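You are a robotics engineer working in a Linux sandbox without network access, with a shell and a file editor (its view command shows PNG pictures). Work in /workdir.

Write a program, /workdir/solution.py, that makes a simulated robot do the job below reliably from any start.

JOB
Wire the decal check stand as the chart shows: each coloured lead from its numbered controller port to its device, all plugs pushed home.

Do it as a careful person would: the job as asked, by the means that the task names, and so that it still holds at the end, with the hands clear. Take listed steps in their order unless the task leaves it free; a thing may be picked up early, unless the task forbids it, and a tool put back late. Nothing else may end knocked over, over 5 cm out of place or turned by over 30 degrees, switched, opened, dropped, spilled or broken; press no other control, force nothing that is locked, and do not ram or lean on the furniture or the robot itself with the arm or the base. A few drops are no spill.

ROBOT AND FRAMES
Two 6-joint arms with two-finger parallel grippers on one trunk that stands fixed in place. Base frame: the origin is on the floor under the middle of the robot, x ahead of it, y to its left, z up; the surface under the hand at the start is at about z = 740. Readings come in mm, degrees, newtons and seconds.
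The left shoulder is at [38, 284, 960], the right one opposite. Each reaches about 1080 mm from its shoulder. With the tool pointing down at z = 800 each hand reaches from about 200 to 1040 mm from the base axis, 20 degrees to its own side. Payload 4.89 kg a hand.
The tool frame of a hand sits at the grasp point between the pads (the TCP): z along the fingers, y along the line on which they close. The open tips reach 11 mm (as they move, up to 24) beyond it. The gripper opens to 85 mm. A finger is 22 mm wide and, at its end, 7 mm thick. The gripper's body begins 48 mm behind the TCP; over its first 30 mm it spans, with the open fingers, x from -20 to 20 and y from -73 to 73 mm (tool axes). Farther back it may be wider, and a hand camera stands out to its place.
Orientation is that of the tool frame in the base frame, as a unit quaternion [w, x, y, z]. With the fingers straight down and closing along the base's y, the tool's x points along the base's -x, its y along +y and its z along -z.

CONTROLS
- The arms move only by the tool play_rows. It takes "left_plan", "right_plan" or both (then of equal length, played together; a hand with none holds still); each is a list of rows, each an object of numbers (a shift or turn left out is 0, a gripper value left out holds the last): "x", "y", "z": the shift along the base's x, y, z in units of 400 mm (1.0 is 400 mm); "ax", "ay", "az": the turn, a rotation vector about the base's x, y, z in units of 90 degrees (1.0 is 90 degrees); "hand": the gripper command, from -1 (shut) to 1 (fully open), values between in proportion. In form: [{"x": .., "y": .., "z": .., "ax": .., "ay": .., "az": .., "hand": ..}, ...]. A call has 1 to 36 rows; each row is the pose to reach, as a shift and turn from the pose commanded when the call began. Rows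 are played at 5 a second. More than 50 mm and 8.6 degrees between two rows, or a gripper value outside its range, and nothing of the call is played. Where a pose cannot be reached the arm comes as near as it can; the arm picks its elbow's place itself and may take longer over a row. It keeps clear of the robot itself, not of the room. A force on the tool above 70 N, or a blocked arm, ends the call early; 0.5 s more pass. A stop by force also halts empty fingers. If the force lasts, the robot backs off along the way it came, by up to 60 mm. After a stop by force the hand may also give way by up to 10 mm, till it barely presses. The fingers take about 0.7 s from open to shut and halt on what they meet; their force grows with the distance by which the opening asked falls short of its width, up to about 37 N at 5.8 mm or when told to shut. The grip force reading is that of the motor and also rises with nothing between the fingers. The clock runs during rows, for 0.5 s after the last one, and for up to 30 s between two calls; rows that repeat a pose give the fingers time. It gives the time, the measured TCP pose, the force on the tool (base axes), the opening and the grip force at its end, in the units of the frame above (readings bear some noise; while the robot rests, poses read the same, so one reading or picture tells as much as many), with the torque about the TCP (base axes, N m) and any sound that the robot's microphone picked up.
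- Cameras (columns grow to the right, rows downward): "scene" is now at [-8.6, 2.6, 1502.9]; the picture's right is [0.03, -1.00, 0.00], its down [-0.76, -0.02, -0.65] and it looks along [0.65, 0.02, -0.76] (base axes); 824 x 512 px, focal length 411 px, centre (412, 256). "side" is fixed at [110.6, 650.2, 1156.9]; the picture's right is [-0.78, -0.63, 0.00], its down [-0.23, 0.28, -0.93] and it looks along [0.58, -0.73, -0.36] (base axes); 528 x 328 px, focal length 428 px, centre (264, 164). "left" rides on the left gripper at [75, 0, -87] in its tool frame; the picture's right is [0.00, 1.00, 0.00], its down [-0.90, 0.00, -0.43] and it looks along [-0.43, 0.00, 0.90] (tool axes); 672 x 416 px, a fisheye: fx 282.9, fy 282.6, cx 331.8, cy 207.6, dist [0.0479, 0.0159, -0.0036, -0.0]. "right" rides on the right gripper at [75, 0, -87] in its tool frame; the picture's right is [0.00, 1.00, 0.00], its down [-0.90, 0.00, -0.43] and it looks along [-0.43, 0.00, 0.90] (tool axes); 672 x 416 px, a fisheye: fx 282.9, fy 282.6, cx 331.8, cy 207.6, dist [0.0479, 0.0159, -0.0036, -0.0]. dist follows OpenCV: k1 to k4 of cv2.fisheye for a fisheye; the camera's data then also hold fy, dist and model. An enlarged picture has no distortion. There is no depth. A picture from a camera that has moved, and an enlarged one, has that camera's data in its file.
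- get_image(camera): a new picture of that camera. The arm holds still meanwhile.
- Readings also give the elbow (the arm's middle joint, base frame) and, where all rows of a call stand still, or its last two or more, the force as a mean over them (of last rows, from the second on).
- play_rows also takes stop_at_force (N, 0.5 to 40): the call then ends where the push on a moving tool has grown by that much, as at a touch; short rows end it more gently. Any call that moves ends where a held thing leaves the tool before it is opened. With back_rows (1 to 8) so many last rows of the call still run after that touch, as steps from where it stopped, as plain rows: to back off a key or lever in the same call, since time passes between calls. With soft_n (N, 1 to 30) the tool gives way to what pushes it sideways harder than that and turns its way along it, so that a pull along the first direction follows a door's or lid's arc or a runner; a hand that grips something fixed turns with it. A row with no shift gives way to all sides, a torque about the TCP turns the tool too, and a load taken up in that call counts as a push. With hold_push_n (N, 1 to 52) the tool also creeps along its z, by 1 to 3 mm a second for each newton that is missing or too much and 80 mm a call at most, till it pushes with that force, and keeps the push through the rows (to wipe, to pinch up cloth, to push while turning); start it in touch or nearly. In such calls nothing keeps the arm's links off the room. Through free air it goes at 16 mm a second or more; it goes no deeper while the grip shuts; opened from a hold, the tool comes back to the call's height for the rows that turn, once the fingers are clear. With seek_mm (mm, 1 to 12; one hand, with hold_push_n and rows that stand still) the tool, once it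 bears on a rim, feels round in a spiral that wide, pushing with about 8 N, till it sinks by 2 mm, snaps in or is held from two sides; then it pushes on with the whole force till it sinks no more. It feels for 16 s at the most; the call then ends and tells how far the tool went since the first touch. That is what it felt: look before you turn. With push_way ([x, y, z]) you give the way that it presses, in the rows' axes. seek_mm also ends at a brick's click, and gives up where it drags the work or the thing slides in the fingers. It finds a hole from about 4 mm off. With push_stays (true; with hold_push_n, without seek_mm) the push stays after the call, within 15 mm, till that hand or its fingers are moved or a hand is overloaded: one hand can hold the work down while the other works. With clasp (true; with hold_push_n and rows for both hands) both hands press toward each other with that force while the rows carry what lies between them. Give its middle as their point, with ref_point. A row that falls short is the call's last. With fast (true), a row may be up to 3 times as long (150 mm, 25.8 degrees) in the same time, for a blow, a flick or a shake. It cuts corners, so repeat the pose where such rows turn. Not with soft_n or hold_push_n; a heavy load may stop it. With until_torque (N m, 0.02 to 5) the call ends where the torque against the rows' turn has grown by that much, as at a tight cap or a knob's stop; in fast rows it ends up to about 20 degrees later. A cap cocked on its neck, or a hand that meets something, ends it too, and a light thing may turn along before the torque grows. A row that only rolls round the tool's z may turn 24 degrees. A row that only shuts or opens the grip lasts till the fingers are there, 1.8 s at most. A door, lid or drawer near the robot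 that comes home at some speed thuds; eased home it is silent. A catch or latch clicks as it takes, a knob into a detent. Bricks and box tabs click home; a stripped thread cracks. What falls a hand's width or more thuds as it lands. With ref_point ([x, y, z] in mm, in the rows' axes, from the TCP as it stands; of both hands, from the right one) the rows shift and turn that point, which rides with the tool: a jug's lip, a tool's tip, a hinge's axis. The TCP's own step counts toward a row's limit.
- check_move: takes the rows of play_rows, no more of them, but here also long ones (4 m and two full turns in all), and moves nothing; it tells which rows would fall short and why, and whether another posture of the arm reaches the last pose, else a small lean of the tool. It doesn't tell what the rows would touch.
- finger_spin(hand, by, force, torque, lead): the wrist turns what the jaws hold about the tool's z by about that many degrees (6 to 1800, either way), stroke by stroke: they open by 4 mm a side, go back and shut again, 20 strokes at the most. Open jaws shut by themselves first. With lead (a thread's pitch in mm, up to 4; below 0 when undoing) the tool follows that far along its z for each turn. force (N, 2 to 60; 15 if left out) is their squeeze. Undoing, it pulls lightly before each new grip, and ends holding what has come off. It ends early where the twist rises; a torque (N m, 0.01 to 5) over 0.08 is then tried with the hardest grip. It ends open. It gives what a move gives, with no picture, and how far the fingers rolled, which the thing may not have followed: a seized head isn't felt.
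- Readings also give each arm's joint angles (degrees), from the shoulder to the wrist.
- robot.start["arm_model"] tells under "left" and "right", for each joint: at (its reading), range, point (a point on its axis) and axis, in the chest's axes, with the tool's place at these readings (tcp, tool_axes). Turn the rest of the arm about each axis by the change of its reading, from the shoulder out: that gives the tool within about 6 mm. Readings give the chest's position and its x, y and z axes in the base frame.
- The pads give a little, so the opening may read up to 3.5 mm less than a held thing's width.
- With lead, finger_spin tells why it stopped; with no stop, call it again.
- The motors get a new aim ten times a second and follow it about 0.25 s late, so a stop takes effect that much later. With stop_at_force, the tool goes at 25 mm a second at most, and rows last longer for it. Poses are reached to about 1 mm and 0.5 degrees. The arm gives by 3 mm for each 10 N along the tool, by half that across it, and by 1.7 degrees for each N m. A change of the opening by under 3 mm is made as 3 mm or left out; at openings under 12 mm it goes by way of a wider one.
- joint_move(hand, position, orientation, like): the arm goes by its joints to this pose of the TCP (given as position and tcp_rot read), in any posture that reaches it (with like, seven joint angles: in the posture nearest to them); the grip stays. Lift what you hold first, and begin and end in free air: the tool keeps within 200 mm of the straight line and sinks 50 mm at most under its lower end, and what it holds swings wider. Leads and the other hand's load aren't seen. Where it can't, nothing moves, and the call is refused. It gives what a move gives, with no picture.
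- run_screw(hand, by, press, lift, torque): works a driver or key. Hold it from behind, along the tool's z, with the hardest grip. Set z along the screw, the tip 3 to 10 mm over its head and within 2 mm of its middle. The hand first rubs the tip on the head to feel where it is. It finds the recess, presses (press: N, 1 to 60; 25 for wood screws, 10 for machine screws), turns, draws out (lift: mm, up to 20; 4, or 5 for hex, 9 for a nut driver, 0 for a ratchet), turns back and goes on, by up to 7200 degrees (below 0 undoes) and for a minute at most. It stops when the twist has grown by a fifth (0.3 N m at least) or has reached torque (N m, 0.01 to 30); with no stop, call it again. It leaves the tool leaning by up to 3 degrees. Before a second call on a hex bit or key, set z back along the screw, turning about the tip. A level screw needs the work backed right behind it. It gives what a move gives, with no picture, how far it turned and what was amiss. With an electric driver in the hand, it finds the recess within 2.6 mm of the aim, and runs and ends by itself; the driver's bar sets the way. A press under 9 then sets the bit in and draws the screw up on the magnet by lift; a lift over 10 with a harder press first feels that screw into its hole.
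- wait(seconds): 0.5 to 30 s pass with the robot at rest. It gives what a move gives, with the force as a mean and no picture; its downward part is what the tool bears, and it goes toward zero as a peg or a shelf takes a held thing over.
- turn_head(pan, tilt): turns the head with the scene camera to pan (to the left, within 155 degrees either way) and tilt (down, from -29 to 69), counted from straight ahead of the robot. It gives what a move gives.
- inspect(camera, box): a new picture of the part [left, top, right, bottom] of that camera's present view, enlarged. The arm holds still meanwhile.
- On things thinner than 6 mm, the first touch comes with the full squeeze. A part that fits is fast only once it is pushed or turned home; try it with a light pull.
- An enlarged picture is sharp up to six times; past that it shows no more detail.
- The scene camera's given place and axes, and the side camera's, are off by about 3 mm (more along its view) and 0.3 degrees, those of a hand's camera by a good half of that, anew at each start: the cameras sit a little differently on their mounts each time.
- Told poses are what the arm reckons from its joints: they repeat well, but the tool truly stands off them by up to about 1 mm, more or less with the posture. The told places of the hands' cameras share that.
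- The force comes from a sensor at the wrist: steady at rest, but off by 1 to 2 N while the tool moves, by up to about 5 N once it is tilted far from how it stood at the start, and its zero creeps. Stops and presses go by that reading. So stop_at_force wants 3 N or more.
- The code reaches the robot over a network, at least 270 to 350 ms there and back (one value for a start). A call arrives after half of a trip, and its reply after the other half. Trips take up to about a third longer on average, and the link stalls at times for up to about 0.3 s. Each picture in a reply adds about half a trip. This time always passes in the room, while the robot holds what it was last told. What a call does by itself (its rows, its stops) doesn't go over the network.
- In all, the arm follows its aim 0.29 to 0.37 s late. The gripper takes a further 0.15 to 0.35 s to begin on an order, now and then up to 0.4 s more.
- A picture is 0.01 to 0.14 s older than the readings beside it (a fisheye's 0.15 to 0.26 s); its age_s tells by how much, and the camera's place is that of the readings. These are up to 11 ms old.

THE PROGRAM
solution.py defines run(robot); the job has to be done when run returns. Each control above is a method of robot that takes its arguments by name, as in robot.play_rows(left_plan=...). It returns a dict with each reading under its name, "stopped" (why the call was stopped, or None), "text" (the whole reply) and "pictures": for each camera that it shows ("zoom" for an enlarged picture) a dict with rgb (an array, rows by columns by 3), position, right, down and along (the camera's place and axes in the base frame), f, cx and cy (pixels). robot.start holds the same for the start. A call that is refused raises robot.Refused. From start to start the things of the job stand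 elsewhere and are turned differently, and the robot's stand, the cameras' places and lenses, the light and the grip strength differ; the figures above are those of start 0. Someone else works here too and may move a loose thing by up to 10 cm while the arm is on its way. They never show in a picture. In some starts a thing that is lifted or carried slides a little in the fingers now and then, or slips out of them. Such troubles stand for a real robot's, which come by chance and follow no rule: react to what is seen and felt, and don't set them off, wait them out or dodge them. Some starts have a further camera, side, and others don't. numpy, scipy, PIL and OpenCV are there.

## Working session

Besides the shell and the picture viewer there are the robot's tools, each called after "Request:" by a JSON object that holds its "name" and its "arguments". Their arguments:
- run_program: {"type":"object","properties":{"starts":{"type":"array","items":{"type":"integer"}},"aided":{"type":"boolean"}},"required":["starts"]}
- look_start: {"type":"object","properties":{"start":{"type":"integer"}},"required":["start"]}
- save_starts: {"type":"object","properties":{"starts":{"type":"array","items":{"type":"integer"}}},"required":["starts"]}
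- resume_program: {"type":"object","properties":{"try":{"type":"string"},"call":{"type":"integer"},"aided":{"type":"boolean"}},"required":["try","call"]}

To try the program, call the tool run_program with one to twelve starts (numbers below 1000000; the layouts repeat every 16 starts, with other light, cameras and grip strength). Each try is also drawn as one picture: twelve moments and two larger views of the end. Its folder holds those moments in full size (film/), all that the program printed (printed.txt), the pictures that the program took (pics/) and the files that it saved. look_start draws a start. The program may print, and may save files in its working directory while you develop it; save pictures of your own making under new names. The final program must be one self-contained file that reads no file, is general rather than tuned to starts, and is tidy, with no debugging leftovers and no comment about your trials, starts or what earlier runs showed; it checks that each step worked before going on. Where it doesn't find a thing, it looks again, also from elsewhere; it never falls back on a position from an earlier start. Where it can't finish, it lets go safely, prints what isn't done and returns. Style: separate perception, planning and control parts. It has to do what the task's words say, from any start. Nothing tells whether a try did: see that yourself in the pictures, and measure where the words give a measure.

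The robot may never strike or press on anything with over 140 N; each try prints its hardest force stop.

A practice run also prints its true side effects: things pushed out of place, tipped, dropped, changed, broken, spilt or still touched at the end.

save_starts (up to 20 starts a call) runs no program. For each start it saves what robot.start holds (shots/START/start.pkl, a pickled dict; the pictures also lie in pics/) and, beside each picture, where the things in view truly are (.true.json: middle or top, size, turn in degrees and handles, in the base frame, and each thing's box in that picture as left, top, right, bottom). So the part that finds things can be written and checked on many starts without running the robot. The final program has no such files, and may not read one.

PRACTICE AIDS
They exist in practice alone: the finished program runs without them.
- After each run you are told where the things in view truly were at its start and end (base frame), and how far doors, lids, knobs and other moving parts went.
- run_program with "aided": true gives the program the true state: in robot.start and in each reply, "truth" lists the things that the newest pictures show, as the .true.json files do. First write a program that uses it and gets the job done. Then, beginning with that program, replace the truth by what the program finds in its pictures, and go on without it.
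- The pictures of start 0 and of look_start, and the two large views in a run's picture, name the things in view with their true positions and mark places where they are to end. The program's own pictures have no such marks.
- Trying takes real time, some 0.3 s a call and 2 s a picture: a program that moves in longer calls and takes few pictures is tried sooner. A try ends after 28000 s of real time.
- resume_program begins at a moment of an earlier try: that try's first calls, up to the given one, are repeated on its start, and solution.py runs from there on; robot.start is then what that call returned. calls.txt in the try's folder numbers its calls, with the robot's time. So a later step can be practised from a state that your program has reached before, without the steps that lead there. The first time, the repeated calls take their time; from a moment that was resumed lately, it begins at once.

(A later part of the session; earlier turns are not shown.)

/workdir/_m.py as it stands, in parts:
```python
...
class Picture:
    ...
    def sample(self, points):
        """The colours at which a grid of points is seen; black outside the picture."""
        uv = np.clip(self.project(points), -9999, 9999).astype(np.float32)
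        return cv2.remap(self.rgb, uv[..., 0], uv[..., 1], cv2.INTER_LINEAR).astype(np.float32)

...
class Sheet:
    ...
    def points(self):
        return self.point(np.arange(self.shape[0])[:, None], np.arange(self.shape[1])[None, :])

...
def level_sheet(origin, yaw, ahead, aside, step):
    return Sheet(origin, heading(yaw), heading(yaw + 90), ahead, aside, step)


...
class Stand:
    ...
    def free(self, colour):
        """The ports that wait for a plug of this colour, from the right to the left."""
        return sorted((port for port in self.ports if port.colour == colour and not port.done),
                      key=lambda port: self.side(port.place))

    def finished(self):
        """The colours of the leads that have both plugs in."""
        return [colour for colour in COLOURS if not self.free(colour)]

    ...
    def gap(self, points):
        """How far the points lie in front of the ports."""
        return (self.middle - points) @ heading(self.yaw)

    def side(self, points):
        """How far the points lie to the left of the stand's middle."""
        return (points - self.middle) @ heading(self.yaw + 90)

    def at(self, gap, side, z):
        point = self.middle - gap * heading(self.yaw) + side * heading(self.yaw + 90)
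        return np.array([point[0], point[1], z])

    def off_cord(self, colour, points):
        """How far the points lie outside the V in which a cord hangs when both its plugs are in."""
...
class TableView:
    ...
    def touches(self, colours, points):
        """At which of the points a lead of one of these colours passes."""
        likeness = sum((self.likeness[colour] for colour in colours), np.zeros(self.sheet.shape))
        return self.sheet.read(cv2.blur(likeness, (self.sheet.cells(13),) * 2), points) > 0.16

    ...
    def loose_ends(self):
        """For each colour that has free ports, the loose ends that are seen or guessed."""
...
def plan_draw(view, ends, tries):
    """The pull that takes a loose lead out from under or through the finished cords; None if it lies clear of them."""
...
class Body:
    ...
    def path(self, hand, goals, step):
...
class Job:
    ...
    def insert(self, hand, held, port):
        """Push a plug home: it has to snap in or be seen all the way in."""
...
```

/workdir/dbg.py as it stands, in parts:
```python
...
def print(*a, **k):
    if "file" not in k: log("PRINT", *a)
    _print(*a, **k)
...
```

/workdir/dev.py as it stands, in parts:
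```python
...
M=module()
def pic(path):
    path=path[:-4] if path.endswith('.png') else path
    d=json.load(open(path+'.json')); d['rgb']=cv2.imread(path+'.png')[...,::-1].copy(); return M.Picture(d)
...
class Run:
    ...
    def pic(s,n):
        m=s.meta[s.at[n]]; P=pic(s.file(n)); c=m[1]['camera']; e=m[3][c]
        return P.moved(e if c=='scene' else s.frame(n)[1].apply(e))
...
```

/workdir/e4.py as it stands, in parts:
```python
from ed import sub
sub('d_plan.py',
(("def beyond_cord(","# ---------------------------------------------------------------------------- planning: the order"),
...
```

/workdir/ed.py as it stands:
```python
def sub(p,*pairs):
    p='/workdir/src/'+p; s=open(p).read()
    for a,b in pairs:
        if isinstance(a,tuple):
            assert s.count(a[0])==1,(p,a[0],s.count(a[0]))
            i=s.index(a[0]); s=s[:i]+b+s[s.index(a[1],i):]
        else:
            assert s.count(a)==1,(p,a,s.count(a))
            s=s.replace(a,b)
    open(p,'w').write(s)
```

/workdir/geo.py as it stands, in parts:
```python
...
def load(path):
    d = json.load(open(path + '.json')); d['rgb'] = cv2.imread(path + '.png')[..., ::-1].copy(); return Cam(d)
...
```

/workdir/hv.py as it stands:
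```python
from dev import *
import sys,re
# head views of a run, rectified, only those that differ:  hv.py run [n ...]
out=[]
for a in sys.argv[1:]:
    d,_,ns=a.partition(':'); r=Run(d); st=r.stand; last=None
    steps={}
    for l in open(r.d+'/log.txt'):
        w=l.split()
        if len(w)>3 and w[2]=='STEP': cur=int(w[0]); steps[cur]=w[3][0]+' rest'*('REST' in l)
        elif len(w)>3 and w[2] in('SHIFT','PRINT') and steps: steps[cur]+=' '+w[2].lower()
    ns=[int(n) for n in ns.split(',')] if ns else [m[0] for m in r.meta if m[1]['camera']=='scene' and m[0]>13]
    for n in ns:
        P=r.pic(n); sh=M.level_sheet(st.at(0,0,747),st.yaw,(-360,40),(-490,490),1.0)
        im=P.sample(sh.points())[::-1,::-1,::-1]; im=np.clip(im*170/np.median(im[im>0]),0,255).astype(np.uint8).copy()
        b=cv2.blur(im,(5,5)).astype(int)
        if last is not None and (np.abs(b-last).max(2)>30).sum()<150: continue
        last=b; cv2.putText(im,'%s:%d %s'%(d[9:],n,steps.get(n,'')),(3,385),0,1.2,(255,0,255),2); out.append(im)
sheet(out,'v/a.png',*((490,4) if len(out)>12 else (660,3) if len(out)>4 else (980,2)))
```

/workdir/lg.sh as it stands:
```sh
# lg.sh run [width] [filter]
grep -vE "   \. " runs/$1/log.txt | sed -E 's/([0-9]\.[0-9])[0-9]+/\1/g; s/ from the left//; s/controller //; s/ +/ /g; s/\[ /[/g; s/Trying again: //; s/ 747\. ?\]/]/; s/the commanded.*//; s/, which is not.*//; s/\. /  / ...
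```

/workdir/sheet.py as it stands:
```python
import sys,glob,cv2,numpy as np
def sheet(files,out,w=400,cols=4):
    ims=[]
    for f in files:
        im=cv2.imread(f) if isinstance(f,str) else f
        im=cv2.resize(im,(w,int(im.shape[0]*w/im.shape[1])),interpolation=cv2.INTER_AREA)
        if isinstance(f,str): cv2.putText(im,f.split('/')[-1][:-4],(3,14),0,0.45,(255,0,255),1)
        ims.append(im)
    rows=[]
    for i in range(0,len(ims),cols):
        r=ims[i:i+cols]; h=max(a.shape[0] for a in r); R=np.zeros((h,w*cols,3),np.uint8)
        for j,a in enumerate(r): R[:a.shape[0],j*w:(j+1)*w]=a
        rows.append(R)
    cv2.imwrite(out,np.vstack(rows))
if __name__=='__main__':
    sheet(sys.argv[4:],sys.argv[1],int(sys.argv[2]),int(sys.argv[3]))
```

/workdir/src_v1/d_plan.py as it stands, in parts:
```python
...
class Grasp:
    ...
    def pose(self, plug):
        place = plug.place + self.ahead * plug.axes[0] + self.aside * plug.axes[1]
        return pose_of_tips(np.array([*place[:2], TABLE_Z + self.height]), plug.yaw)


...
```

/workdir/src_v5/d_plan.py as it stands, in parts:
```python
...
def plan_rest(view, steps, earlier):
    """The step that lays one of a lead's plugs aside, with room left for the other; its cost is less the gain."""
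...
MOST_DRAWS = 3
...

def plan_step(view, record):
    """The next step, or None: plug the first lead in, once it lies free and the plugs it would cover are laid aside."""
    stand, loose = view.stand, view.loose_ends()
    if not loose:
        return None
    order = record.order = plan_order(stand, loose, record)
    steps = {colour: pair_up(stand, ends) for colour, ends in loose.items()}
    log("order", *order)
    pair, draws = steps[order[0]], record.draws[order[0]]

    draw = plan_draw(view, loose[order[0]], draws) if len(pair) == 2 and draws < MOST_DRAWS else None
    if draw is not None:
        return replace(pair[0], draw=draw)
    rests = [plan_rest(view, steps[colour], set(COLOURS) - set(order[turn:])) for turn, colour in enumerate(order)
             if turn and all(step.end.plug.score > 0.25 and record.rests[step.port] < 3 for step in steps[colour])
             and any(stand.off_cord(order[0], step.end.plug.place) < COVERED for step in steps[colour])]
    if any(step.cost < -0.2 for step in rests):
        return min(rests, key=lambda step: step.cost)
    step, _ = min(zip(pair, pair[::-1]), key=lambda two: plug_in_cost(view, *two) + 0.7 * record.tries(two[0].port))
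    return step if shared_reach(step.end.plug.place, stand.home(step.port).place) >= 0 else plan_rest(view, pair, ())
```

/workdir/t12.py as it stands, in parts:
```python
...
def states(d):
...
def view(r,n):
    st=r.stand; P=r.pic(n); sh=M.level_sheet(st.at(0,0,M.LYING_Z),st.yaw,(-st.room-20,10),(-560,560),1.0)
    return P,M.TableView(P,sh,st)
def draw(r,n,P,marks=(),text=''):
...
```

```bash
cd /workdir; cat > t15.py <<'EOF'
from t12 import *
out=[];tot=0
for d in sorted(x for x in os.listdir('runs') if x[:3] in sys.argv[2:]):
    seen=set()
    for r,n,port,rest in states(d):
        st=r.stand
        if rest or len(st.free(port.colour))<2 or port.colour in seen or not st.finished(): continue
        seen.add(port.colour)
        if len(st.finished())==5: continue
        P,V=view(r,n); loose=V.loose_ends(); tot+=1
        for c,ends in loose.items():
            if c==port.colour or len(ends)<2: continue
            pts=np.vstack([e.cord for e in ends])
            if V.touches(st.finished(),pts).any() and st.off_cord(port.colour,pts).min()<0:
                s=M.plan_draw(V,ends,0); p=s.grasp.pose.position
                print(d,n,port.colour,c,round(s.cost,1),end=' | ')
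                out.append(draw(r,n,P,[p,[p,p+s.way]],port.colour[0]+' over '+c[0]+' %.1f'%s.cost))
print(tot,len(out)); pickle.dump(out,open('/tmp/t15_%s.pkl'%sys.argv[1],'wb'))
EOF
(timeout 550 python3 t15.py a 020 > /tmp/o_a 2>&1 &  timeout 550 python3 t15.py b 015 014 > /tmp/o_b 2>&1; wait); tail -3 /tmp/o_a /tmp/o_b | cut -c1-1500
```

```text
tail: option used in invalid context -- 3
```

```bash
cd /workdir; cat /tmp/o_a /tmp/o_b | sed 's/_start/:/g' | cut -c1-1500; python3 -c "
import pickle
from sheet import sheet
o=pickle.load(open('/tmp/t15_a.pkl','rb'))+pickle.load(open('/tmp/t15_b.pkl','rb')); print(len(o)); sheet(o[:20],'v/a.png',490,4)"
```

```text
020:213 103 orange yellow 1.9 | 020:229 113 orange yellow 1.8 | 020:236 193 white yellow 2.1 | 020:244 204 white yellow 2.1 | 020:245 113 orange yellow 2.0 | 40 5
014:117 103 orange yellow 1.7 | 014:124 213 white yellow 2.1 | 015:140 224 white yellow 2.2 | 015:141 223 white yellow 4.6 | 015:165 103 orange yellow 1.8 | 88 5
10
```

```bash
cd /workdir; sed -i 's/\.min()<0:/.min()<60:/; s/print(d,n,port.colour,c,round(s.cost,1)/print(d,n,port.colour[0],c[0],int(st.off_cord(port.colour,pts).min()),round(s.cost,1)/' t15.py; (timeout 550 python3 t15.py a 020 > /tmp/o_a 2>&1 &  timeout 550 python3 t15.py b 015 014 > /tmp/o_b 2>&1; wait); cat /tmp/o_a /tmp/o_b | sed 's/_start/:/g' | cut -c1-1500; python3 -c "
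import pickle
from sheet import sheet
o=pickle.load(open('/tmp/t15_a.pkl','rb'))+pickle.load(open('/tmp/t15_b.pkl','rb')); print(len(o)); sheet(o[:20],'v/a.png',490,4)"
```

```text
020:205 193 w y 2 2.3 | 020:212 210 w y 20 2.1 | 020:213 103 o y -26 1.9 | 020:221 148 w y 6 2.3 | 020:224 267 g o 50 1.2 | 020:229 113 o y -26 1.8 | 020:236 193 w y -16 2.1 | 020:244 204 w y -32 2.1 | 020:245 113 o y -25 2.0 | 020:253 204 w y 7 2.2 | 40 10
014:116 199 w y 40 2.1 | 014:117 103 o y -24 1.7 | 014:124 213 w y -14 2.1 | 014:125 250 w y 4 2.2 | 014:127 181 w y 9 2.8 | 014:132 204 w y 18 2.0 | 015:140 224 w y -14 2.2 | 015:141 223 w y -25 4.6 | 015:143 181 w y 9 2.8 | 015:148 204 w y 22 2.1 | 015:157 193 w y 5 2.3 | 015:165 103 o y -23 1.8 | 88 12
22
```

View /workdir/v/a.png

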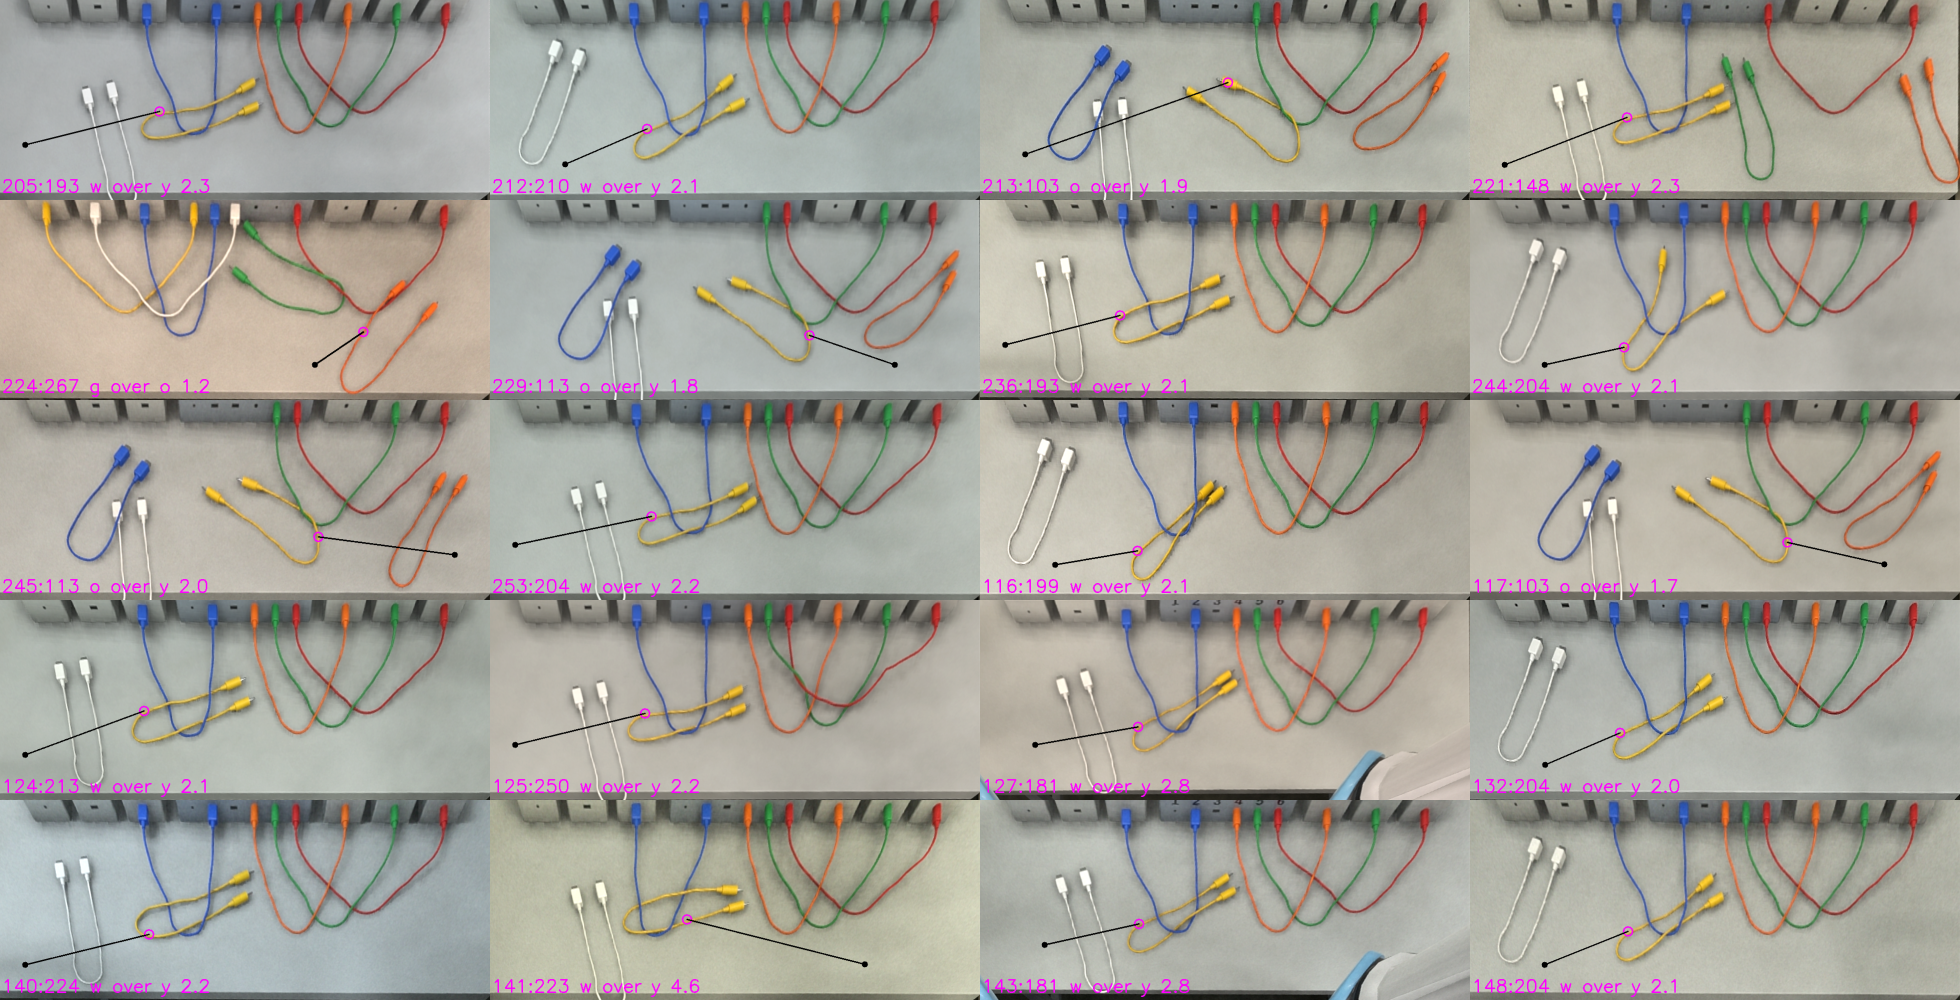

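```bash
cd /workdir; awk '$1>=233 && $1<=239' runs/020_start253/log.txt | cut -c1-100; grep -E "pop|check (blue|white)" runs/020_start253/log.txt runs/020_start221/log.txt | sed -E 's/.*start//; s/stopped.*//' | cut -c1-130; cat > t16.py <<'EOF'
from dev import *
import sys
out=[]
for d,n,ps in (('020_start253',232,[(652,4.9),(540,269)]),('020_start253',242,[(648.1,29.5),(540,269)]),('020_start221',176,[]),('020_start205',229,[(665.3,46.8),(563,269)])):
    r=Run(d); st=r.stand; P=r.pic(n); sh=M.level_sheet(st.at(0,0,743),st.yaw,(-290,-90),(20,330),0.5)
    im=P.sample(sh.points())[::-1,::-1,::-1]; im=np.clip(im*170/np.median(im[im>0]),0,255).astype(np.uint8).copy()
    uv=lambda p:(int(2*(330-st.side(np.array([*p,743])))),int(2*(st.gap(np.array([*p,743]))-90)))
    if ps: cv2.line(im,uv(ps[0]),uv(ps[1]),(0,0,0),1); cv2.circle(im,uv(ps[0]),14,(255,0,255),1)
    out.append(im)
sheet(out,'v/a.png',620,2)
EOF
python3 t16.py && echo ok
```

```text
233 t712   . 18 ([652.1, 3.7, 849.4], [-0.3, -0.7, 0.2], 85.0)
234 t715   . 7 ([652.1, 4.7, 800.0], [-1.0, -0.6, 0.3], 15.0)
235 t718   . 11 ([652.3, 4.6, 764.5], [-0.4, -0.8, 0.1], 15.0)
236 t721   . 4 ([652.4, 4.7, 764.5], [-0.1, -0.3, -0.3], 3.5)
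236 t721 width 3.5
237 t724   . 36 ([641.1, 33.6, 775.0], [0.6, -1.4, -0.2], 3.5) stopped in row 12 (left hand): the fo
237 t724 slid [-101.1  235.5   -5.2] 3.5
238 t726   . 4 ([643.9, 24.6, 768.8], [-0.6, -0.3, -0.4], 3.5)
239 t728   . 4 ([643.9, 24.7, 768.7], [-0.5, -0.3, -0.2], 13.6)
253/log.txt:335 t1026 check white controller port 3 0.22 2.5
253/log.txt:338 t1034   . 7 ([812.6, -150.4, 789.0], [0.4, 0.3, 0.4], 27.6) heard: pop
253/log.txt:355 t1063 check white controller port 3 0.05 12.0
253/log.txt:357 t1065 check blue controller port 2 0.79 -2.0
253/log.txt:362 t1076 check blue device 3 from the left 0.86 -0.0
253/log.txt:364 t1079 check white device 2 from the left 0.88 -0.0
253/log.txt:413 t1202 check white controller port 3 0.79 -1.5
253/log.txt:415 t1204 check blue controller port 2 0.52 0.5
253/log.txt:420 t1215 check blue device 3 from the left 0.84 -0.0
253/log.txt:422 t1218 check white device 2 from the left 0.92 -0.0
221/log.txt:312 t948 check white controller port 3 0.73 0.5
221/log.txt:314 t950 check blue controller port 2 0.36 1.0
221/log.txt:328 t983 check blue device 3 from the left 0.39 2.0
221/log.txt:338 t1004 check white device 2 from the left 0.91 0.5
ok
```

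View /workdir/v/a.png

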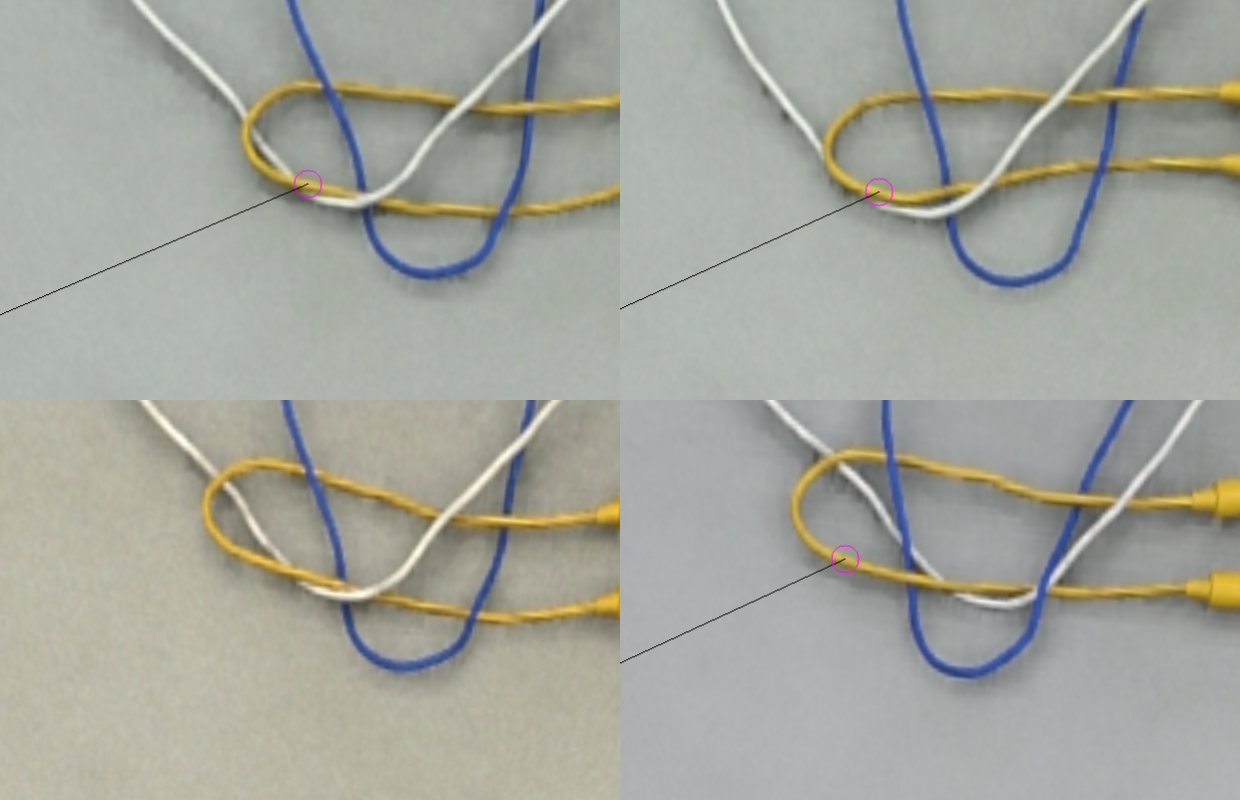

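```bash
cd /workdir; cat > /tmp/ed5.py <<'EOF'
import sys; sys.path.insert(0,'/workdir')
from ed import sub
sub('d_plan.py',
 ('''def plan_step(view, record):''','''def draw_step(view, steps, first, record):
    """The step that draws a lead out, or None: the first lead, or a threaded one that the first would shut in."""
    stand = view.stand
    for colour in sorted(steps, key=lambda colour: colour != first):
        ends, draws = [step.end for step in steps[colour]], record.draws[colour]
        threaded = all(view.touches(stand.finished(), end.cord).any() for end in ends)
        if len(ends) == len(steps[first]) == 2 and draws < MOST_DRAWS and (colour == first or threaded):
            draw = plan_draw(view, ends, draws)
            if draw and (colour == first or draw.cost < 3 and stand.off_cord(first, draw.grasp.pose.position) < 25):
                return replace(steps[colour][0], draw=draw)
    return None


def plan_step(view, record):'''),
 (('''    pair, draws = steps[order[0]]''','''    rests = [plan_rest('''),'''    pair, step = steps[order[0]], draw_step(view, steps, order[0], record)
    if step is not None:
        return step
'''))
EOF
python3 /tmp/ed5.py; tail -22 src/d_plan.py; python3 mk.py
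```

```text
                return replace(steps[colour][0], draw=draw)
    return None


def plan_step(view, record):
    """The next step, or None: plug the first lead in, once it lies free and the plugs it would cover are laid aside."""
    stand, loose = view.stand, view.loose_ends()
    if not loose:
        return None
    order = record.order = plan_order(stand, loose, record)
    steps = {colour: pair_up(stand, ends) for colour, ends in loose.items()}
    log("order", *order)
    pair, step = steps[order[0]], draw_step(view, steps, order[0], record)
    if step is not None:
        return step
    rests = [plan_rest(view, steps[colour], set(COLOURS) - set(order[turn:])) for turn, colour in enumerate(order)
             if turn and all(step.end.plug.score > 0.25 and record.rests[step.port] < 3 for step in steps[colour])
             and any(stand.off_cord(order[0], step.end.plug.place) < COVERED for step in steps[colour])]
    if any(step.cost < -0.2 for step in rests):
        return min(rests, key=lambda step: step.cost)
    step, _ = min(zip(pair, pair[::-1]), key=lambda two: plug_in_cost(view, *two) + 0.7 * record.tries(two[0].port))
    return step if shared_reach(step.end.plug.place, stand.home(step.port).place) >= 0 else plan_rest(view, pair, ())
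```

Request:
{"name": "run_program", "arguments": {"starts": [221,253,269,268,271,260]}}

```text
start 221: the program ran to its end; ended at 982 s after 331 calls; force stops 0; side effects: none; picture: runs/021_start221/film.png
truly, at the start (base frame, mm): yellow lead middle [620.0, -68.0, 743.0]; yellow plug middle [748.0, -104.0, 747.0], turned -117.0 degrees; yellow plug middle [725.0, -149.0, 747.0], turned -117.0 degrees; white lead middle [558.0, 89.0, 743.0]; white plug middle [677.0, 143.0, 747.0], turned -76.0 degrees; white plug middle [689.0, 95.0, 747.0], turned -76.0 degrees; blue lead middle [548.0, -73.0, 743.0]; blue plug middle [677.0, -47.0, 747.0], turned -90.0 degrees; blue plug middle [676.0, -97.0, 747.0], turned -87.0 degrees; orange lead middle [631.0, -540.0, 743.0]; orange plug middle [732.0, -456.0, 747.0], turned -62.0 degrees; orange plug middle [756.0, -501.0, 747.0], turned -62.0 degrees; green lead middle [649.0, -275.0, 743.0]; green plug middle [765.0, -209.0, 747.0], turned -71.0 degrees; green plug middle [781.0, -256.0, 747.0], turned -71.0 degrees; red lead middle [606.0, -366.0, 743.0]
truly, at the end (base frame, mm): yellow lead middle [740.0, 74.0, 761.0]; yellow plug middle [821.0, -70.0, 770.0], turned -90.0 degrees; yellow plug middle [821.0, 215.0, 770.0], turned -89.0 degrees; white lead middle [711.0, -17.0, 754.0]; white plug middle [819.0, 120.0, 770.0], turned -90.0 degrees; white plug middle [819.0, -150.0, 770.0], turned -90.0 degrees; blue lead middle [696.0, -28.0, 751.0]; blue plug middle [819.0, 25.0, 770.0], turned -90.0 degrees; blue plug middle [819.0, -110.0, 770.0], turned -90.0 degrees; orange lead middle [697.0, -277.0, 755.0]; orange plug middle [819.0, -190.0, 770.0], turned -90.0 degrees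; orange plug middle [819.0, -365.0, 771.0], turned -91.0 degrees; green lead middle [704.0, -345.0, 754.0]; green plug middle [821.0, -230.0, 770.0], turned -90.0 degrees; green plug middle [821.0, -460.0, 770.0], turned -90.0 degrees; red lead middle [715.0, -410.0, 754.0]
Trying again: the fingers stopped at 0.0 mm, which is not what they were to take.
All leads are plugged in.

start 253: the program ran to its end; ended at 1038 s after 333 calls; force stops 0; side effects: none; picture: runs/021_start253/film.png
truly, at the start (base frame, mm): yellow lead middle [620.0, -68.0, 743.0]; yellow plug middle [748.0, -104.0, 747.0], turned -117.0 degrees; yellow plug middle [725.0, -149.0, 747.0], turned -117.0 degrees; white lead middle [558.0, 89.0, 743.0]; white plug middle [677.0, 143.0, 747.0], turned -76.0 degrees; white plug middle [689.0, 95.0, 747.0], turned -76.0 degrees; blue lead middle [548.0, -73.0, 743.0]; blue plug middle [677.0, -47.0, 747.0], turned -90.0 degrees; blue plug middle [676.0, -97.0, 747.0], turned -87.0 degrees; orange lead middle [631.0, -540.0, 743.0]; orange plug middle [732.0, -456.0, 747.0], turned -62.0 degrees; orange plug middle [756.0, -501.0, 747.0], turned -62.0 degrees; green lead middle [649.0, -275.0, 743.0]; green plug middle [765.0, -209.0, 747.0], turned -71.0 degrees; green plug middle [781.0, -256.0, 747.0], turned -71.0 degrees; red lead middle [606.0, -366.0, 743.0]
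truly, at the end (base frame, mm): yellow lead middle [755.0, 67.0, 764.0]; yellow plug middle [821.0, 215.0, 770.0], turned 91.0 degrees; yellow plug middle [821.0, -70.0, 770.0], turned 90.0 degrees; white lead middle [711.0, -11.0, 755.0]; white plug middle [819.0, 120.0, 770.0], turned -90.0 degrees; white plug middle [819.0, -149.0, 770.0], turned -91.0 degrees; blue lead middle [704.0, -11.0, 753.0]; blue plug middle [819.0, 25.0, 770.0], turned -91.0 degrees; blue plug middle [819.0, -110.0, 770.0], turned -90.0 degrees; orange lead middle [697.0, -277.0, 754.0]; orange plug middle [819.0, -190.0, 770.0], turned -90.0 degrees; orange plug middle [819.0, -365.0, 770.0], turned -90.0 degrees; green lead middle [704.0, -344.0, 753.0]; green plug middle [821.0, -230.0, 770.0], turned -89.0 degrees; green plug middle [821.0, -460.0, 770.0], turned -90.0 degrees; red lead middle [715.0, -412.0, 753.0]
All leads are plugged in.

start 269: the program ran to its end; ended at 1038 s after 334 calls; force stops 0; side effects: none; picture: runs/021_start269/film.png
truly, at the start (base frame, mm): yellow lead middle [620.0, -68.0, 743.0]; yellow plug middle [748.0, -105.0, 747.0], turned -117.0 degrees; yellow plug middle [725.0, -149.0, 747.0], turned -117.0 degrees; white lead middle [558.0, 89.0, 743.0]; white plug middle [677.0, 143.0, 747.0], turned -76.0 degrees; white plug middle [689.0, 95.0, 747.0], turned -76.0 degrees; blue lead middle [548.0, -73.0, 743.0]; blue plug middle [677.0, -47.0, 747.0], turned -90.0 degrees; blue plug middle [676.0, -97.0, 747.0], turned -87.0 degrees; orange lead middle [631.0, -540.0, 743.0]; orange plug middle [732.0, -456.0, 747.0], turned -62.0 degrees; orange plug middle [756.0, -501.0, 747.0], turned -62.0 degrees;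 green lead middle [649.0, -275.0, 743.0]; green plug middle [765.0, -209.0, 747.0], turned -71.0 degrees; green plug middle [781.0, -256.0, 747.0], turned -71.0 degrees; red lead middle [606.0, -366.0, 743.0]
truly, at the end (base frame, mm): yellow lead middle [718.0, 67.0, 755.0]; yellow plug middle [822.0, 215.0, 770.0], turned -90.0 degrees; yellow plug middle [821.0, -70.0, 770.0], turned -90.0 degrees; white lead middle [711.0, -16.0, 755.0]; white plug middle [819.0, 119.0, 770.0], turned -89.0 degrees; white plug middle [819.0, -150.0, 770.0], turned -90.0 degrees; blue lead middle [702.0, -80.0, 753.0]; blue plug middle [818.0, 23.0, 770.0], turned -85.0 degrees; blue plug middle [818.0, -111.0, 770.0], turned -87.0 degrees; orange lead middle [697.0, -278.0, 755.0]; orange plug middle [819.0, -191.0, 771.0], turned -89.0 degrees; orange plug middle [819.0, -365.0, 770.0], turned -90.0 degrees; green lead middle [704.0, -346.0, 754.0]; green plug middle [821.0, -230.0, 770.0], turned -90.0 degrees; green plug middle [821.0, -460.0, 770.0], turned -90.0 degrees; red lead middle [715.0, -412.0, 753.0]
Trying again: stopped in row 5 (left hand): the held thing left the tool; the commanded pose is now the measured one.
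Trying again: something lies in the fingers' way.
All leads are plugged in.

start 268: the program ran to its end; ended at 906 s after 310 calls; force stops 0; side effects: none; picture: runs/021_start268/film.png
truly, at the start (base frame, mm): yellow lead middle [562.0, 140.0, 744.0]; yellow plug middle [698.0, 122.0, 747.0], turned -101.0 degrees; yellow plug middle [678.0, 89.0, 747.0], turned -100.0 degrees; white lead middle [554.0, 349.0, 743.0]; white plug middle [677.0, 395.0, 747.0], turned -81.0 degrees; white plug middle [685.0, 346.0, 747.0], turned -81.0 degrees; blue lead middle [542.0, 170.0, 744.0]; blue plug middle [637.0, 243.0, 747.0], turned -71.0 degrees; blue plug middle [674.0, 216.0, 747.0], turned -64.0 degrees; orange lead middle [458.0, -221.0, 740.0]; orange plug middle [587.0, -215.0, 747.0], turned -99.0 degrees; orange plug middle [584.0, -263.0, 747.0], turned -98.0 degrees; green lead middle [586.0, -37.0, 743.0]; green plug middle [719.0, -45.0, 747.0], turned -104.0 degrees; green plug middle [707.0, -94.0, 747.0], turned -104.0 degrees; red lead middle [601.0, -222.0, 743.0]
truly, at the end (base frame, mm): yellow lead middle [665.0, 272.0, 755.0]; yellow plug middle [772.0, 415.0, 770.0], turned -90.0 degrees; yellow plug middle [771.0, 130.0, 770.0], turned -90.0 degrees; white lead middle [661.0, 184.0, 755.0]; white plug middle [769.0, 320.0, 770.0], turned -90.0 degrees; white plug middle [769.0, 50.0, 770.0], turned -91.0 degrees; blue lead middle [645.0, 165.0, 752.0]; blue plug middle [769.0, 225.0, 770.0], turned -90.0 degrees; blue plug middle [769.0, 90.0, 770.0], turned -90.0 degrees; orange lead middle [647.0, -76.0, 754.0]; orange plug middle [769.0, 10.0, 770.0], turned -90.0 degrees; orange plug middle [769.0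, -165.0, 770.0], turned -90.0 degrees; green lead middle [654.0, -145.0, 754.0]; green plug middle [771.0, -30.0, 770.0], turned -90.0 degrees; green plug middle [771.0, -260.0, 770.0], turned -90.0 degrees; red lead middle [665.0, -213.0, 753.0]
All leads are plugged in.

start 271: the program ran to its end; ended at 2500 s after 781 calls; force stops 0; side effects: none; picture: runs/021_start271/film.png
truly, at the start (base frame, mm): yellow lead middle [388.0, 28.0, 743.0]; yellow plug middle [516.0, -16.0, 747.0], turned -120.0 degrees; yellow plug middle [486.0, -58.0, 747.0], turned -118.0 degrees; white lead middle [333.0, 145.0, 743.0]; white plug middle [449.0, 206.0, 747.0], turned -73.0 degrees; white plug middle [463.0, 158.0, 747.0], turned -73.0 degrees; blue lead middle [325.0, 24.0, 744.0]; blue plug middle [430.0, 102.0, 747.0], turned -65.0 degrees; blue plug middle [452.0, 57.0, 747.0], turned -65.0 degrees; orange lead middle [324.0, -480.0, 743.0]; orange plug middle [430.0, -402.0, 747.0], turned -65.0 degrees; orange plug middle [451.0, -448.0, 747.0], turned -65.0 degrees; green lead middle [339.0, -192.0, 743.0]; green plug middle [465.0, -146.0, 747.0], turned -81.0 degrees; green plug middle [473.0, -195.0, 747.0], turned -81.0 degrees; red lead middle [416.0, -244.0, 743.0]
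truly, at the end (base frame, mm): yellow lead middle [466.0, 124.0, 756.0]; yellow plug middle [571.0, 265.0, 770.0], turned -90.0 degrees; yellow plug middle [571.0, -20.0, 770.0], turned -90.0 degrees; white lead middle [465.0, 23.0, 756.0]; white plug middle [569.0, 170.0, 770.0], turned -90.0 degrees; white plug middle [569.0, -100.0, 770.0], turned -91.0 degrees; blue lead middle [423.0, -23.0, 756.0]; blue plug middle [504.0, 73.0, 749.0], turned -150.0 degrees; blue plug middle [569.0, -60.0, 770.0], turned -90.0 degrees; orange lead middle [447.0, -227.0, 755.0]; orange plug middle [569.0, -140.0, 770.0], turned -89.0 degrees; orange plug middle [569.0, -315.0, 770.0], turned -90.0 degrees; green lead middle [454.0, -295.0, 754.0]; green plug middle [571.0, -180.0, 770.0], turned -90.0 degrees; green plug middle [571.0, -410.0, 770.0], turned -90.0 degrees; red lead middle [467.0, -369.0, 754.0]
Trying again: stopped in row 17 (right hand): the force on the tool changed by as much as was asked; the commanded pose now lies on the row's line, as far along as the tool got.
Trying again: the fingers stopped at 14.0 mm, which is not what they were to take.
Trying again: the fingers stopped at 14.0 mm, which is not what they were to take.
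Trying again: the fingers stopped at 14.0 mm, which is not what they were to take.
Trying again: the fingers stopped at 14.0 mm, which is not what they were to take.
Trying again: the fingers stopped at 14.0 mm, which is not what they were to take.
Trying again: the fingers stopped at 14.0 mm, which is not what they were to take.
Trying again: the fingers stopped at 14.0 mm, which is not what they were to take.
Trying again: the fingers stopped at 14.0 mm, which is not what they were to take.
Trying again: the fingers stopped at 14.0 mm, which is not what they were to take.
Trying again: the fingers stopped at 14.0 mm, which is not what they were to take.
Trying again: the fingers stopped at 14.0 mm, which is not what they were to take.
Trying again: the fingers stopped at 14.0 mm, which is not what they were to take.
Trying again: the fingers stopped at 14.0 mm, which is not what they were to take.
Trying again: the fingers stopped at 14.0 mm, which is not what they were to take.
Trying again: the fingers stopped at 14.0 mm, which is not what they were to take.
Trying again: the fingers stopped at 14.0 mm, which is not what they were to take.
Trying again: the fingers stopped at 14.0 mm, which is not what they were to take.
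Trying again: the fingers stopped at 14.0 mm, which is not what they were to take.
Trying again: the fingers stopped at 14.0 mm, which is not what they were to take.
Trying again: the fingers stopped at 14.0 mm, which is not what they were to take.
Trying again: the fingers stopped at 14.0 mm, which is not what they were to take.
Trying again: the fingers stopped at 14.0 mm, which is not what they were to take.
Trying again: the fingers stopped at 14.0 mm, which is not what they were to take.
Trying again: the fingers stopped at 14.0 mm, which is not what they were to take.
Trying again: the fingers stopped at 14.0 mm, which is not what they were to take.
Not done: blue at device 3 from the left.

start 260: the program ran to its end; ended at 903 s after 303 calls; force stops 0; side effects: none; picture: runs/021_start260/film.png
truly, at the start (base frame, mm): yellow lead middle [670.0, 65.0, 744.0]; yellow plug middle [806.0, 86.0, 747.0], turned -92.0 degrees; yellow plug middle [796.0, 35.0, 747.0], turned -90.0 degrees; white lead middle [694.0, 361.0, 743.0]; white plug middle [823.0, 338.0, 747.0], turned -111.0 degrees; white plug middle [805.0, 291.0, 747.0], turned -111.0 degrees; blue lead middle [633.0, 82.0, 745.0]; blue plug middle [710.0, 176.0, 747.0], turned -60.0 degrees; blue plug middle [762.0, 137.0, 747.0], turned -64.0 degrees; orange lead middle [700.0, -390.0, 743.0]; orange plug middle [810.0, -319.0, 747.0], turned -68.0 degrees; orange plug middle [828.0, -365.0, 747.0], turned -68.0 degrees; green lead middle [697.0, -133.0, 743.0]; green plug middle [812.0, -66.0, 747.0], turned -70.0 degrees; green plug middle [829.0, -113.0, 747.0], turned -70.0 degrees; red lead middle [692.0, -258.0, 743.0]
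truly, at the end (base frame, mm): yellow lead middle [766.0, 224.0, 755.0]; yellow plug middle [871.0, 365.0, 770.0], turned -90.0 degrees; yellow plug middle [871.0, 80.0, 770.0], turned -90.0 degrees; white lead middle [761.0, 133.0, 755.0]; white plug middle [869.0, 270.0, 770.0], turned -89.0 degrees; white plug middle [869.0, 0.0, 770.0], turned -90.0 degrees; blue lead middle [745.0, 115.0, 752.0]; blue plug middle [869.0, 175.0, 770.0], turned -91.0 degrees; blue plug middle [869.0, 40.0, 770.0], turned -90.0 degrees; orange lead middle [747.0, -127.0, 754.0]; orange plug middle [869.0, -40.0, 770.0], turned -90.0 degrees; orange plug middle [869.0, -215.0, 770.0], turned -90.0 degrees; green lead middle [754.0, -195.0, 754.0]; green plug middle [871.0, -80.0, 770.0], turned -90.0 degrees; green plug middle [871.0, -310.0, 770.0], turned -90.0 degrees; red lead middle [765.0, -261.0, 753.0]
All leads are plugged in.
```

```bash
cd /workdir; cat > sl.sh <<'EOF'
# short log: sl.sh run
bash lg.sh $1 400 | sed -E 's/\|[0-9]* ?close [^|]*//g; s/\|h [^|]*//g; s/\|width[^|]*//g; s/\|grasp True[^|]*//; s/\|push True[^|]*/|ok/; s/\|check.*//; s/\[[^]]*\]//g; s/ +/ /g; s/stopped in row.*/STOP/; s/the fingers stopped at/w/' | cut -c1-95 | tr '\n' ';'; echo
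EOF
bash sl.sh 021_start271 | cut -c1-1900; bash sl.sh 021_start269 | cut -c400-1500
```

```text
 stand -0.0|;rgbwyo 15 orange device 4 24 0.8 REST -5.6|;rgbwyo 26 orange port 4 24 0.7 REST -2.7|;rgbwyo 37 red device 6 -36 0.8|ok|;rgbwyo 51 red port 6 27 0.7|ok|;gbwyo 65 green device 5 9 0.6|ok|;gbwyo 79 green port 5 54 0.5|ok|;bwyo 93 yellow port 1 -27 0.8 REST -12.3|;bwyo 104 yellow device 1 -30 0.7 REST -6.2|;bwyo 115 blue port 2 33 0.7|ok|;bwyo 129 blue device 3 30 0.8|ok|;wyo 143 white port 3 18 0.6|ok|;wyo 157 white device 2 66 0.4|ok|;yo 171 yellow port 1 -57 0.7|DRAW 43 3.3|slid 1.3|;yo 181 yellow port 1 -75 0.6|DRAW 40 4.8|slid 2.3|;yo 190 yellow port 1 -102 0.7|DRAW 43 5.1|slid 3.1|;yo 199 yellow device 1 -51 0.7|grasp False 1.5|SHIFT 0 -12 0.0 0.2|slid 14.0|;yo 211 yellow device 1 -42 0.7|ok|;yo 225 yellow port 1 -78 0.6|233 PRINT STOP;boy 249 blue device 3 24 0.4|254 PRINT w 14.0 mm|;boy 258 blue device 3 27 0.5|263 PRINT w 14.0 mm|;boy 267 blue device 3 30 0.5|SHIFT 0 -4 0.0 0.3|slid 14.0|;boy 277 blue device 3 30 0.5|282 PRINT w 14.0 mm|;boy 286 blue device 3 39 0.5|SHIFT 0 -4 0.0 0.7|slid 14.0|;boy 296 blue device 3 30 0.5|301 PRINT w 14.0 mm|;boy 305 blue device 3 36 0.5|SHIFT 0 6 0.0 0.9|slid 14.0|;yob 317 blue device 3 30 0.5 REST -2.9|322 PRINT w 14.0 mm|;yob 326 blue device 3 36 0.5 REST -3.0|SHIFT 0 14 0.0 1.0|slid 14.0|;yob 336 blue device 3 39 0.5 REST -2.8|341 PRINT w 14.0 mm|;yob 345 yellow port 1 -81 0.7|ok|;ob 359 orange port 4 27 0.6|grasp False 3.3|SHIFT 0 -20 0.0 0.2|slid 13.5|;ob 369 orange port 4 24 0.7|ok|;ob 383 orange device 4 -60 0.8|ok|;b 397 blue device 3 42 0.4|SHIFT 0 -4 0.0 2.2|slid 14.0|;b 409 blue device 3 39 0.5|414 PRINT w 14.0 mm|;b 418 blue device 3 39 0.5|SHIFT 0 -12 0.0 2.3|slid 14.0|;b 428 blue device 3 45 0.5|433 PRINT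 w 14.0 mm|;b 437 blue device 3 45 0.5|SHIFT 0 -12 0.0 1.6|slid 14.0|;b 449 blue device 3 42 0.5|454 PRINT w 14.0 mm|;b 458 blue device 3 42 0.5|SHIFT 0 -12 0.0 2.1|slid 14.0|;b 470 blue device 3 33
-6.7|;bwyo 137 blue device 3 0 0.8|143 PRINT STOP;bwyo 147 blue device 3 6 0.7|ok|;bwyo 161 blue port 2 -27 0.5|ok|;wyo 175 yellow device 1 -60 0.7 REST -5.3|;wyo 186 white port 3 12 0.6|ok|;wyo 200 white device 2 60 0.5|ok|;yo 214 yellow port 1 -66 0.7|DRAW 22 4.4|slid 3.2|;yo 225 yellow port 1 0 0.7|DRAW 34 1.5|slid 3.5|;yo 235 yellow device 1 57 0.7|ok|;yo 249 yellow port 1 -72 0.7|254 PRINT something lies in the fingers' way.|;yo 258 yellow port 1 -87 0.8|ok|;o 272 orange port 4 21 0.7|ok|;o 286 orange device 4 -63 0.7|grasp False 2.9|SHIFT 0 14 0.6 1.3|slid 14.1|;o 296 orange device 4 -66 0.7|ok;;
```

```bash
cd /workdir; for r in 221 253; do bash sl.sh 021_start$r | tr ';' '\n' | tail -n +11 | cut -c1-70 | tr '\n' ';'; echo; done; python3 hv.py runs/021_start271:143,171,181,190,199,211,225,249,277 && echo ok
```

```text
bwyo 126 yellow device 1 -27 0.7 REST -6.7|;bwyo 137 blue device 3 0 0.7|ok|;bwyo 151 blue port 2 -30 0.4|ok|;wyo 165 white port 3 12 0.5|ok|;wyo 179 white device 2 51 0.3|ok|;yo 193 yellow port 1 -66 0.4|DRAW 43 2.3|197 PRINT w 0.0 mm|;yo 201 yellow port 1 -72 0.5|DRAW 43 3.2|slid 1.6|;yo 211 yellow device 1 -72 0.7|ok|;yo 225 yellow port 1 -69 0.5|grasp False 2.7|SHIFT 3 -38 0.6 1.2|slid ;yo 237 yellow port 1 -105 0.7|ok|;o 251 orange port 4 18 0.7|ok|;o 265 orange device 4 -60 0.8|ok;;;
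obwy 129 orange device 4 -60 0.8|ok|;bwy 143 yellow port 1 -27 0.8 REST -8.0|;bwy 154 yellow device 1 -27 0.7 REST -6.7|;bwy 165 blue port 2 0 0.7|ok|;bwy 179 blue device 3 0 0.8|ok|;wy 193 yellow port 1 -63 0.7|DRAW 40 2.3|slid 2.8|;wy 204 yellow port 1 -72 0.7 REST -4.2|;wy 215 white port 3 12 0.4|grasp False 6.2|SHIFT nudge 38 0.0 2.2|slid;wy 228 white port 3 12 0.4|grasp False 3.7|SHIFT 0 -20 0.6 1.7|slid 18;wy 240 white port 3 21 0.4|ok|;wy 254 yellow device 1 -132 0.6 REST -10.8|grasp False 8.2|SHIFT 0 -10;wy 266 white device 2 66 0.3|ok|;y 280 yellow port 1 -159 0.7|ok|;y 294 yellow device 1 -129 0.7|ok;;;
ok
```

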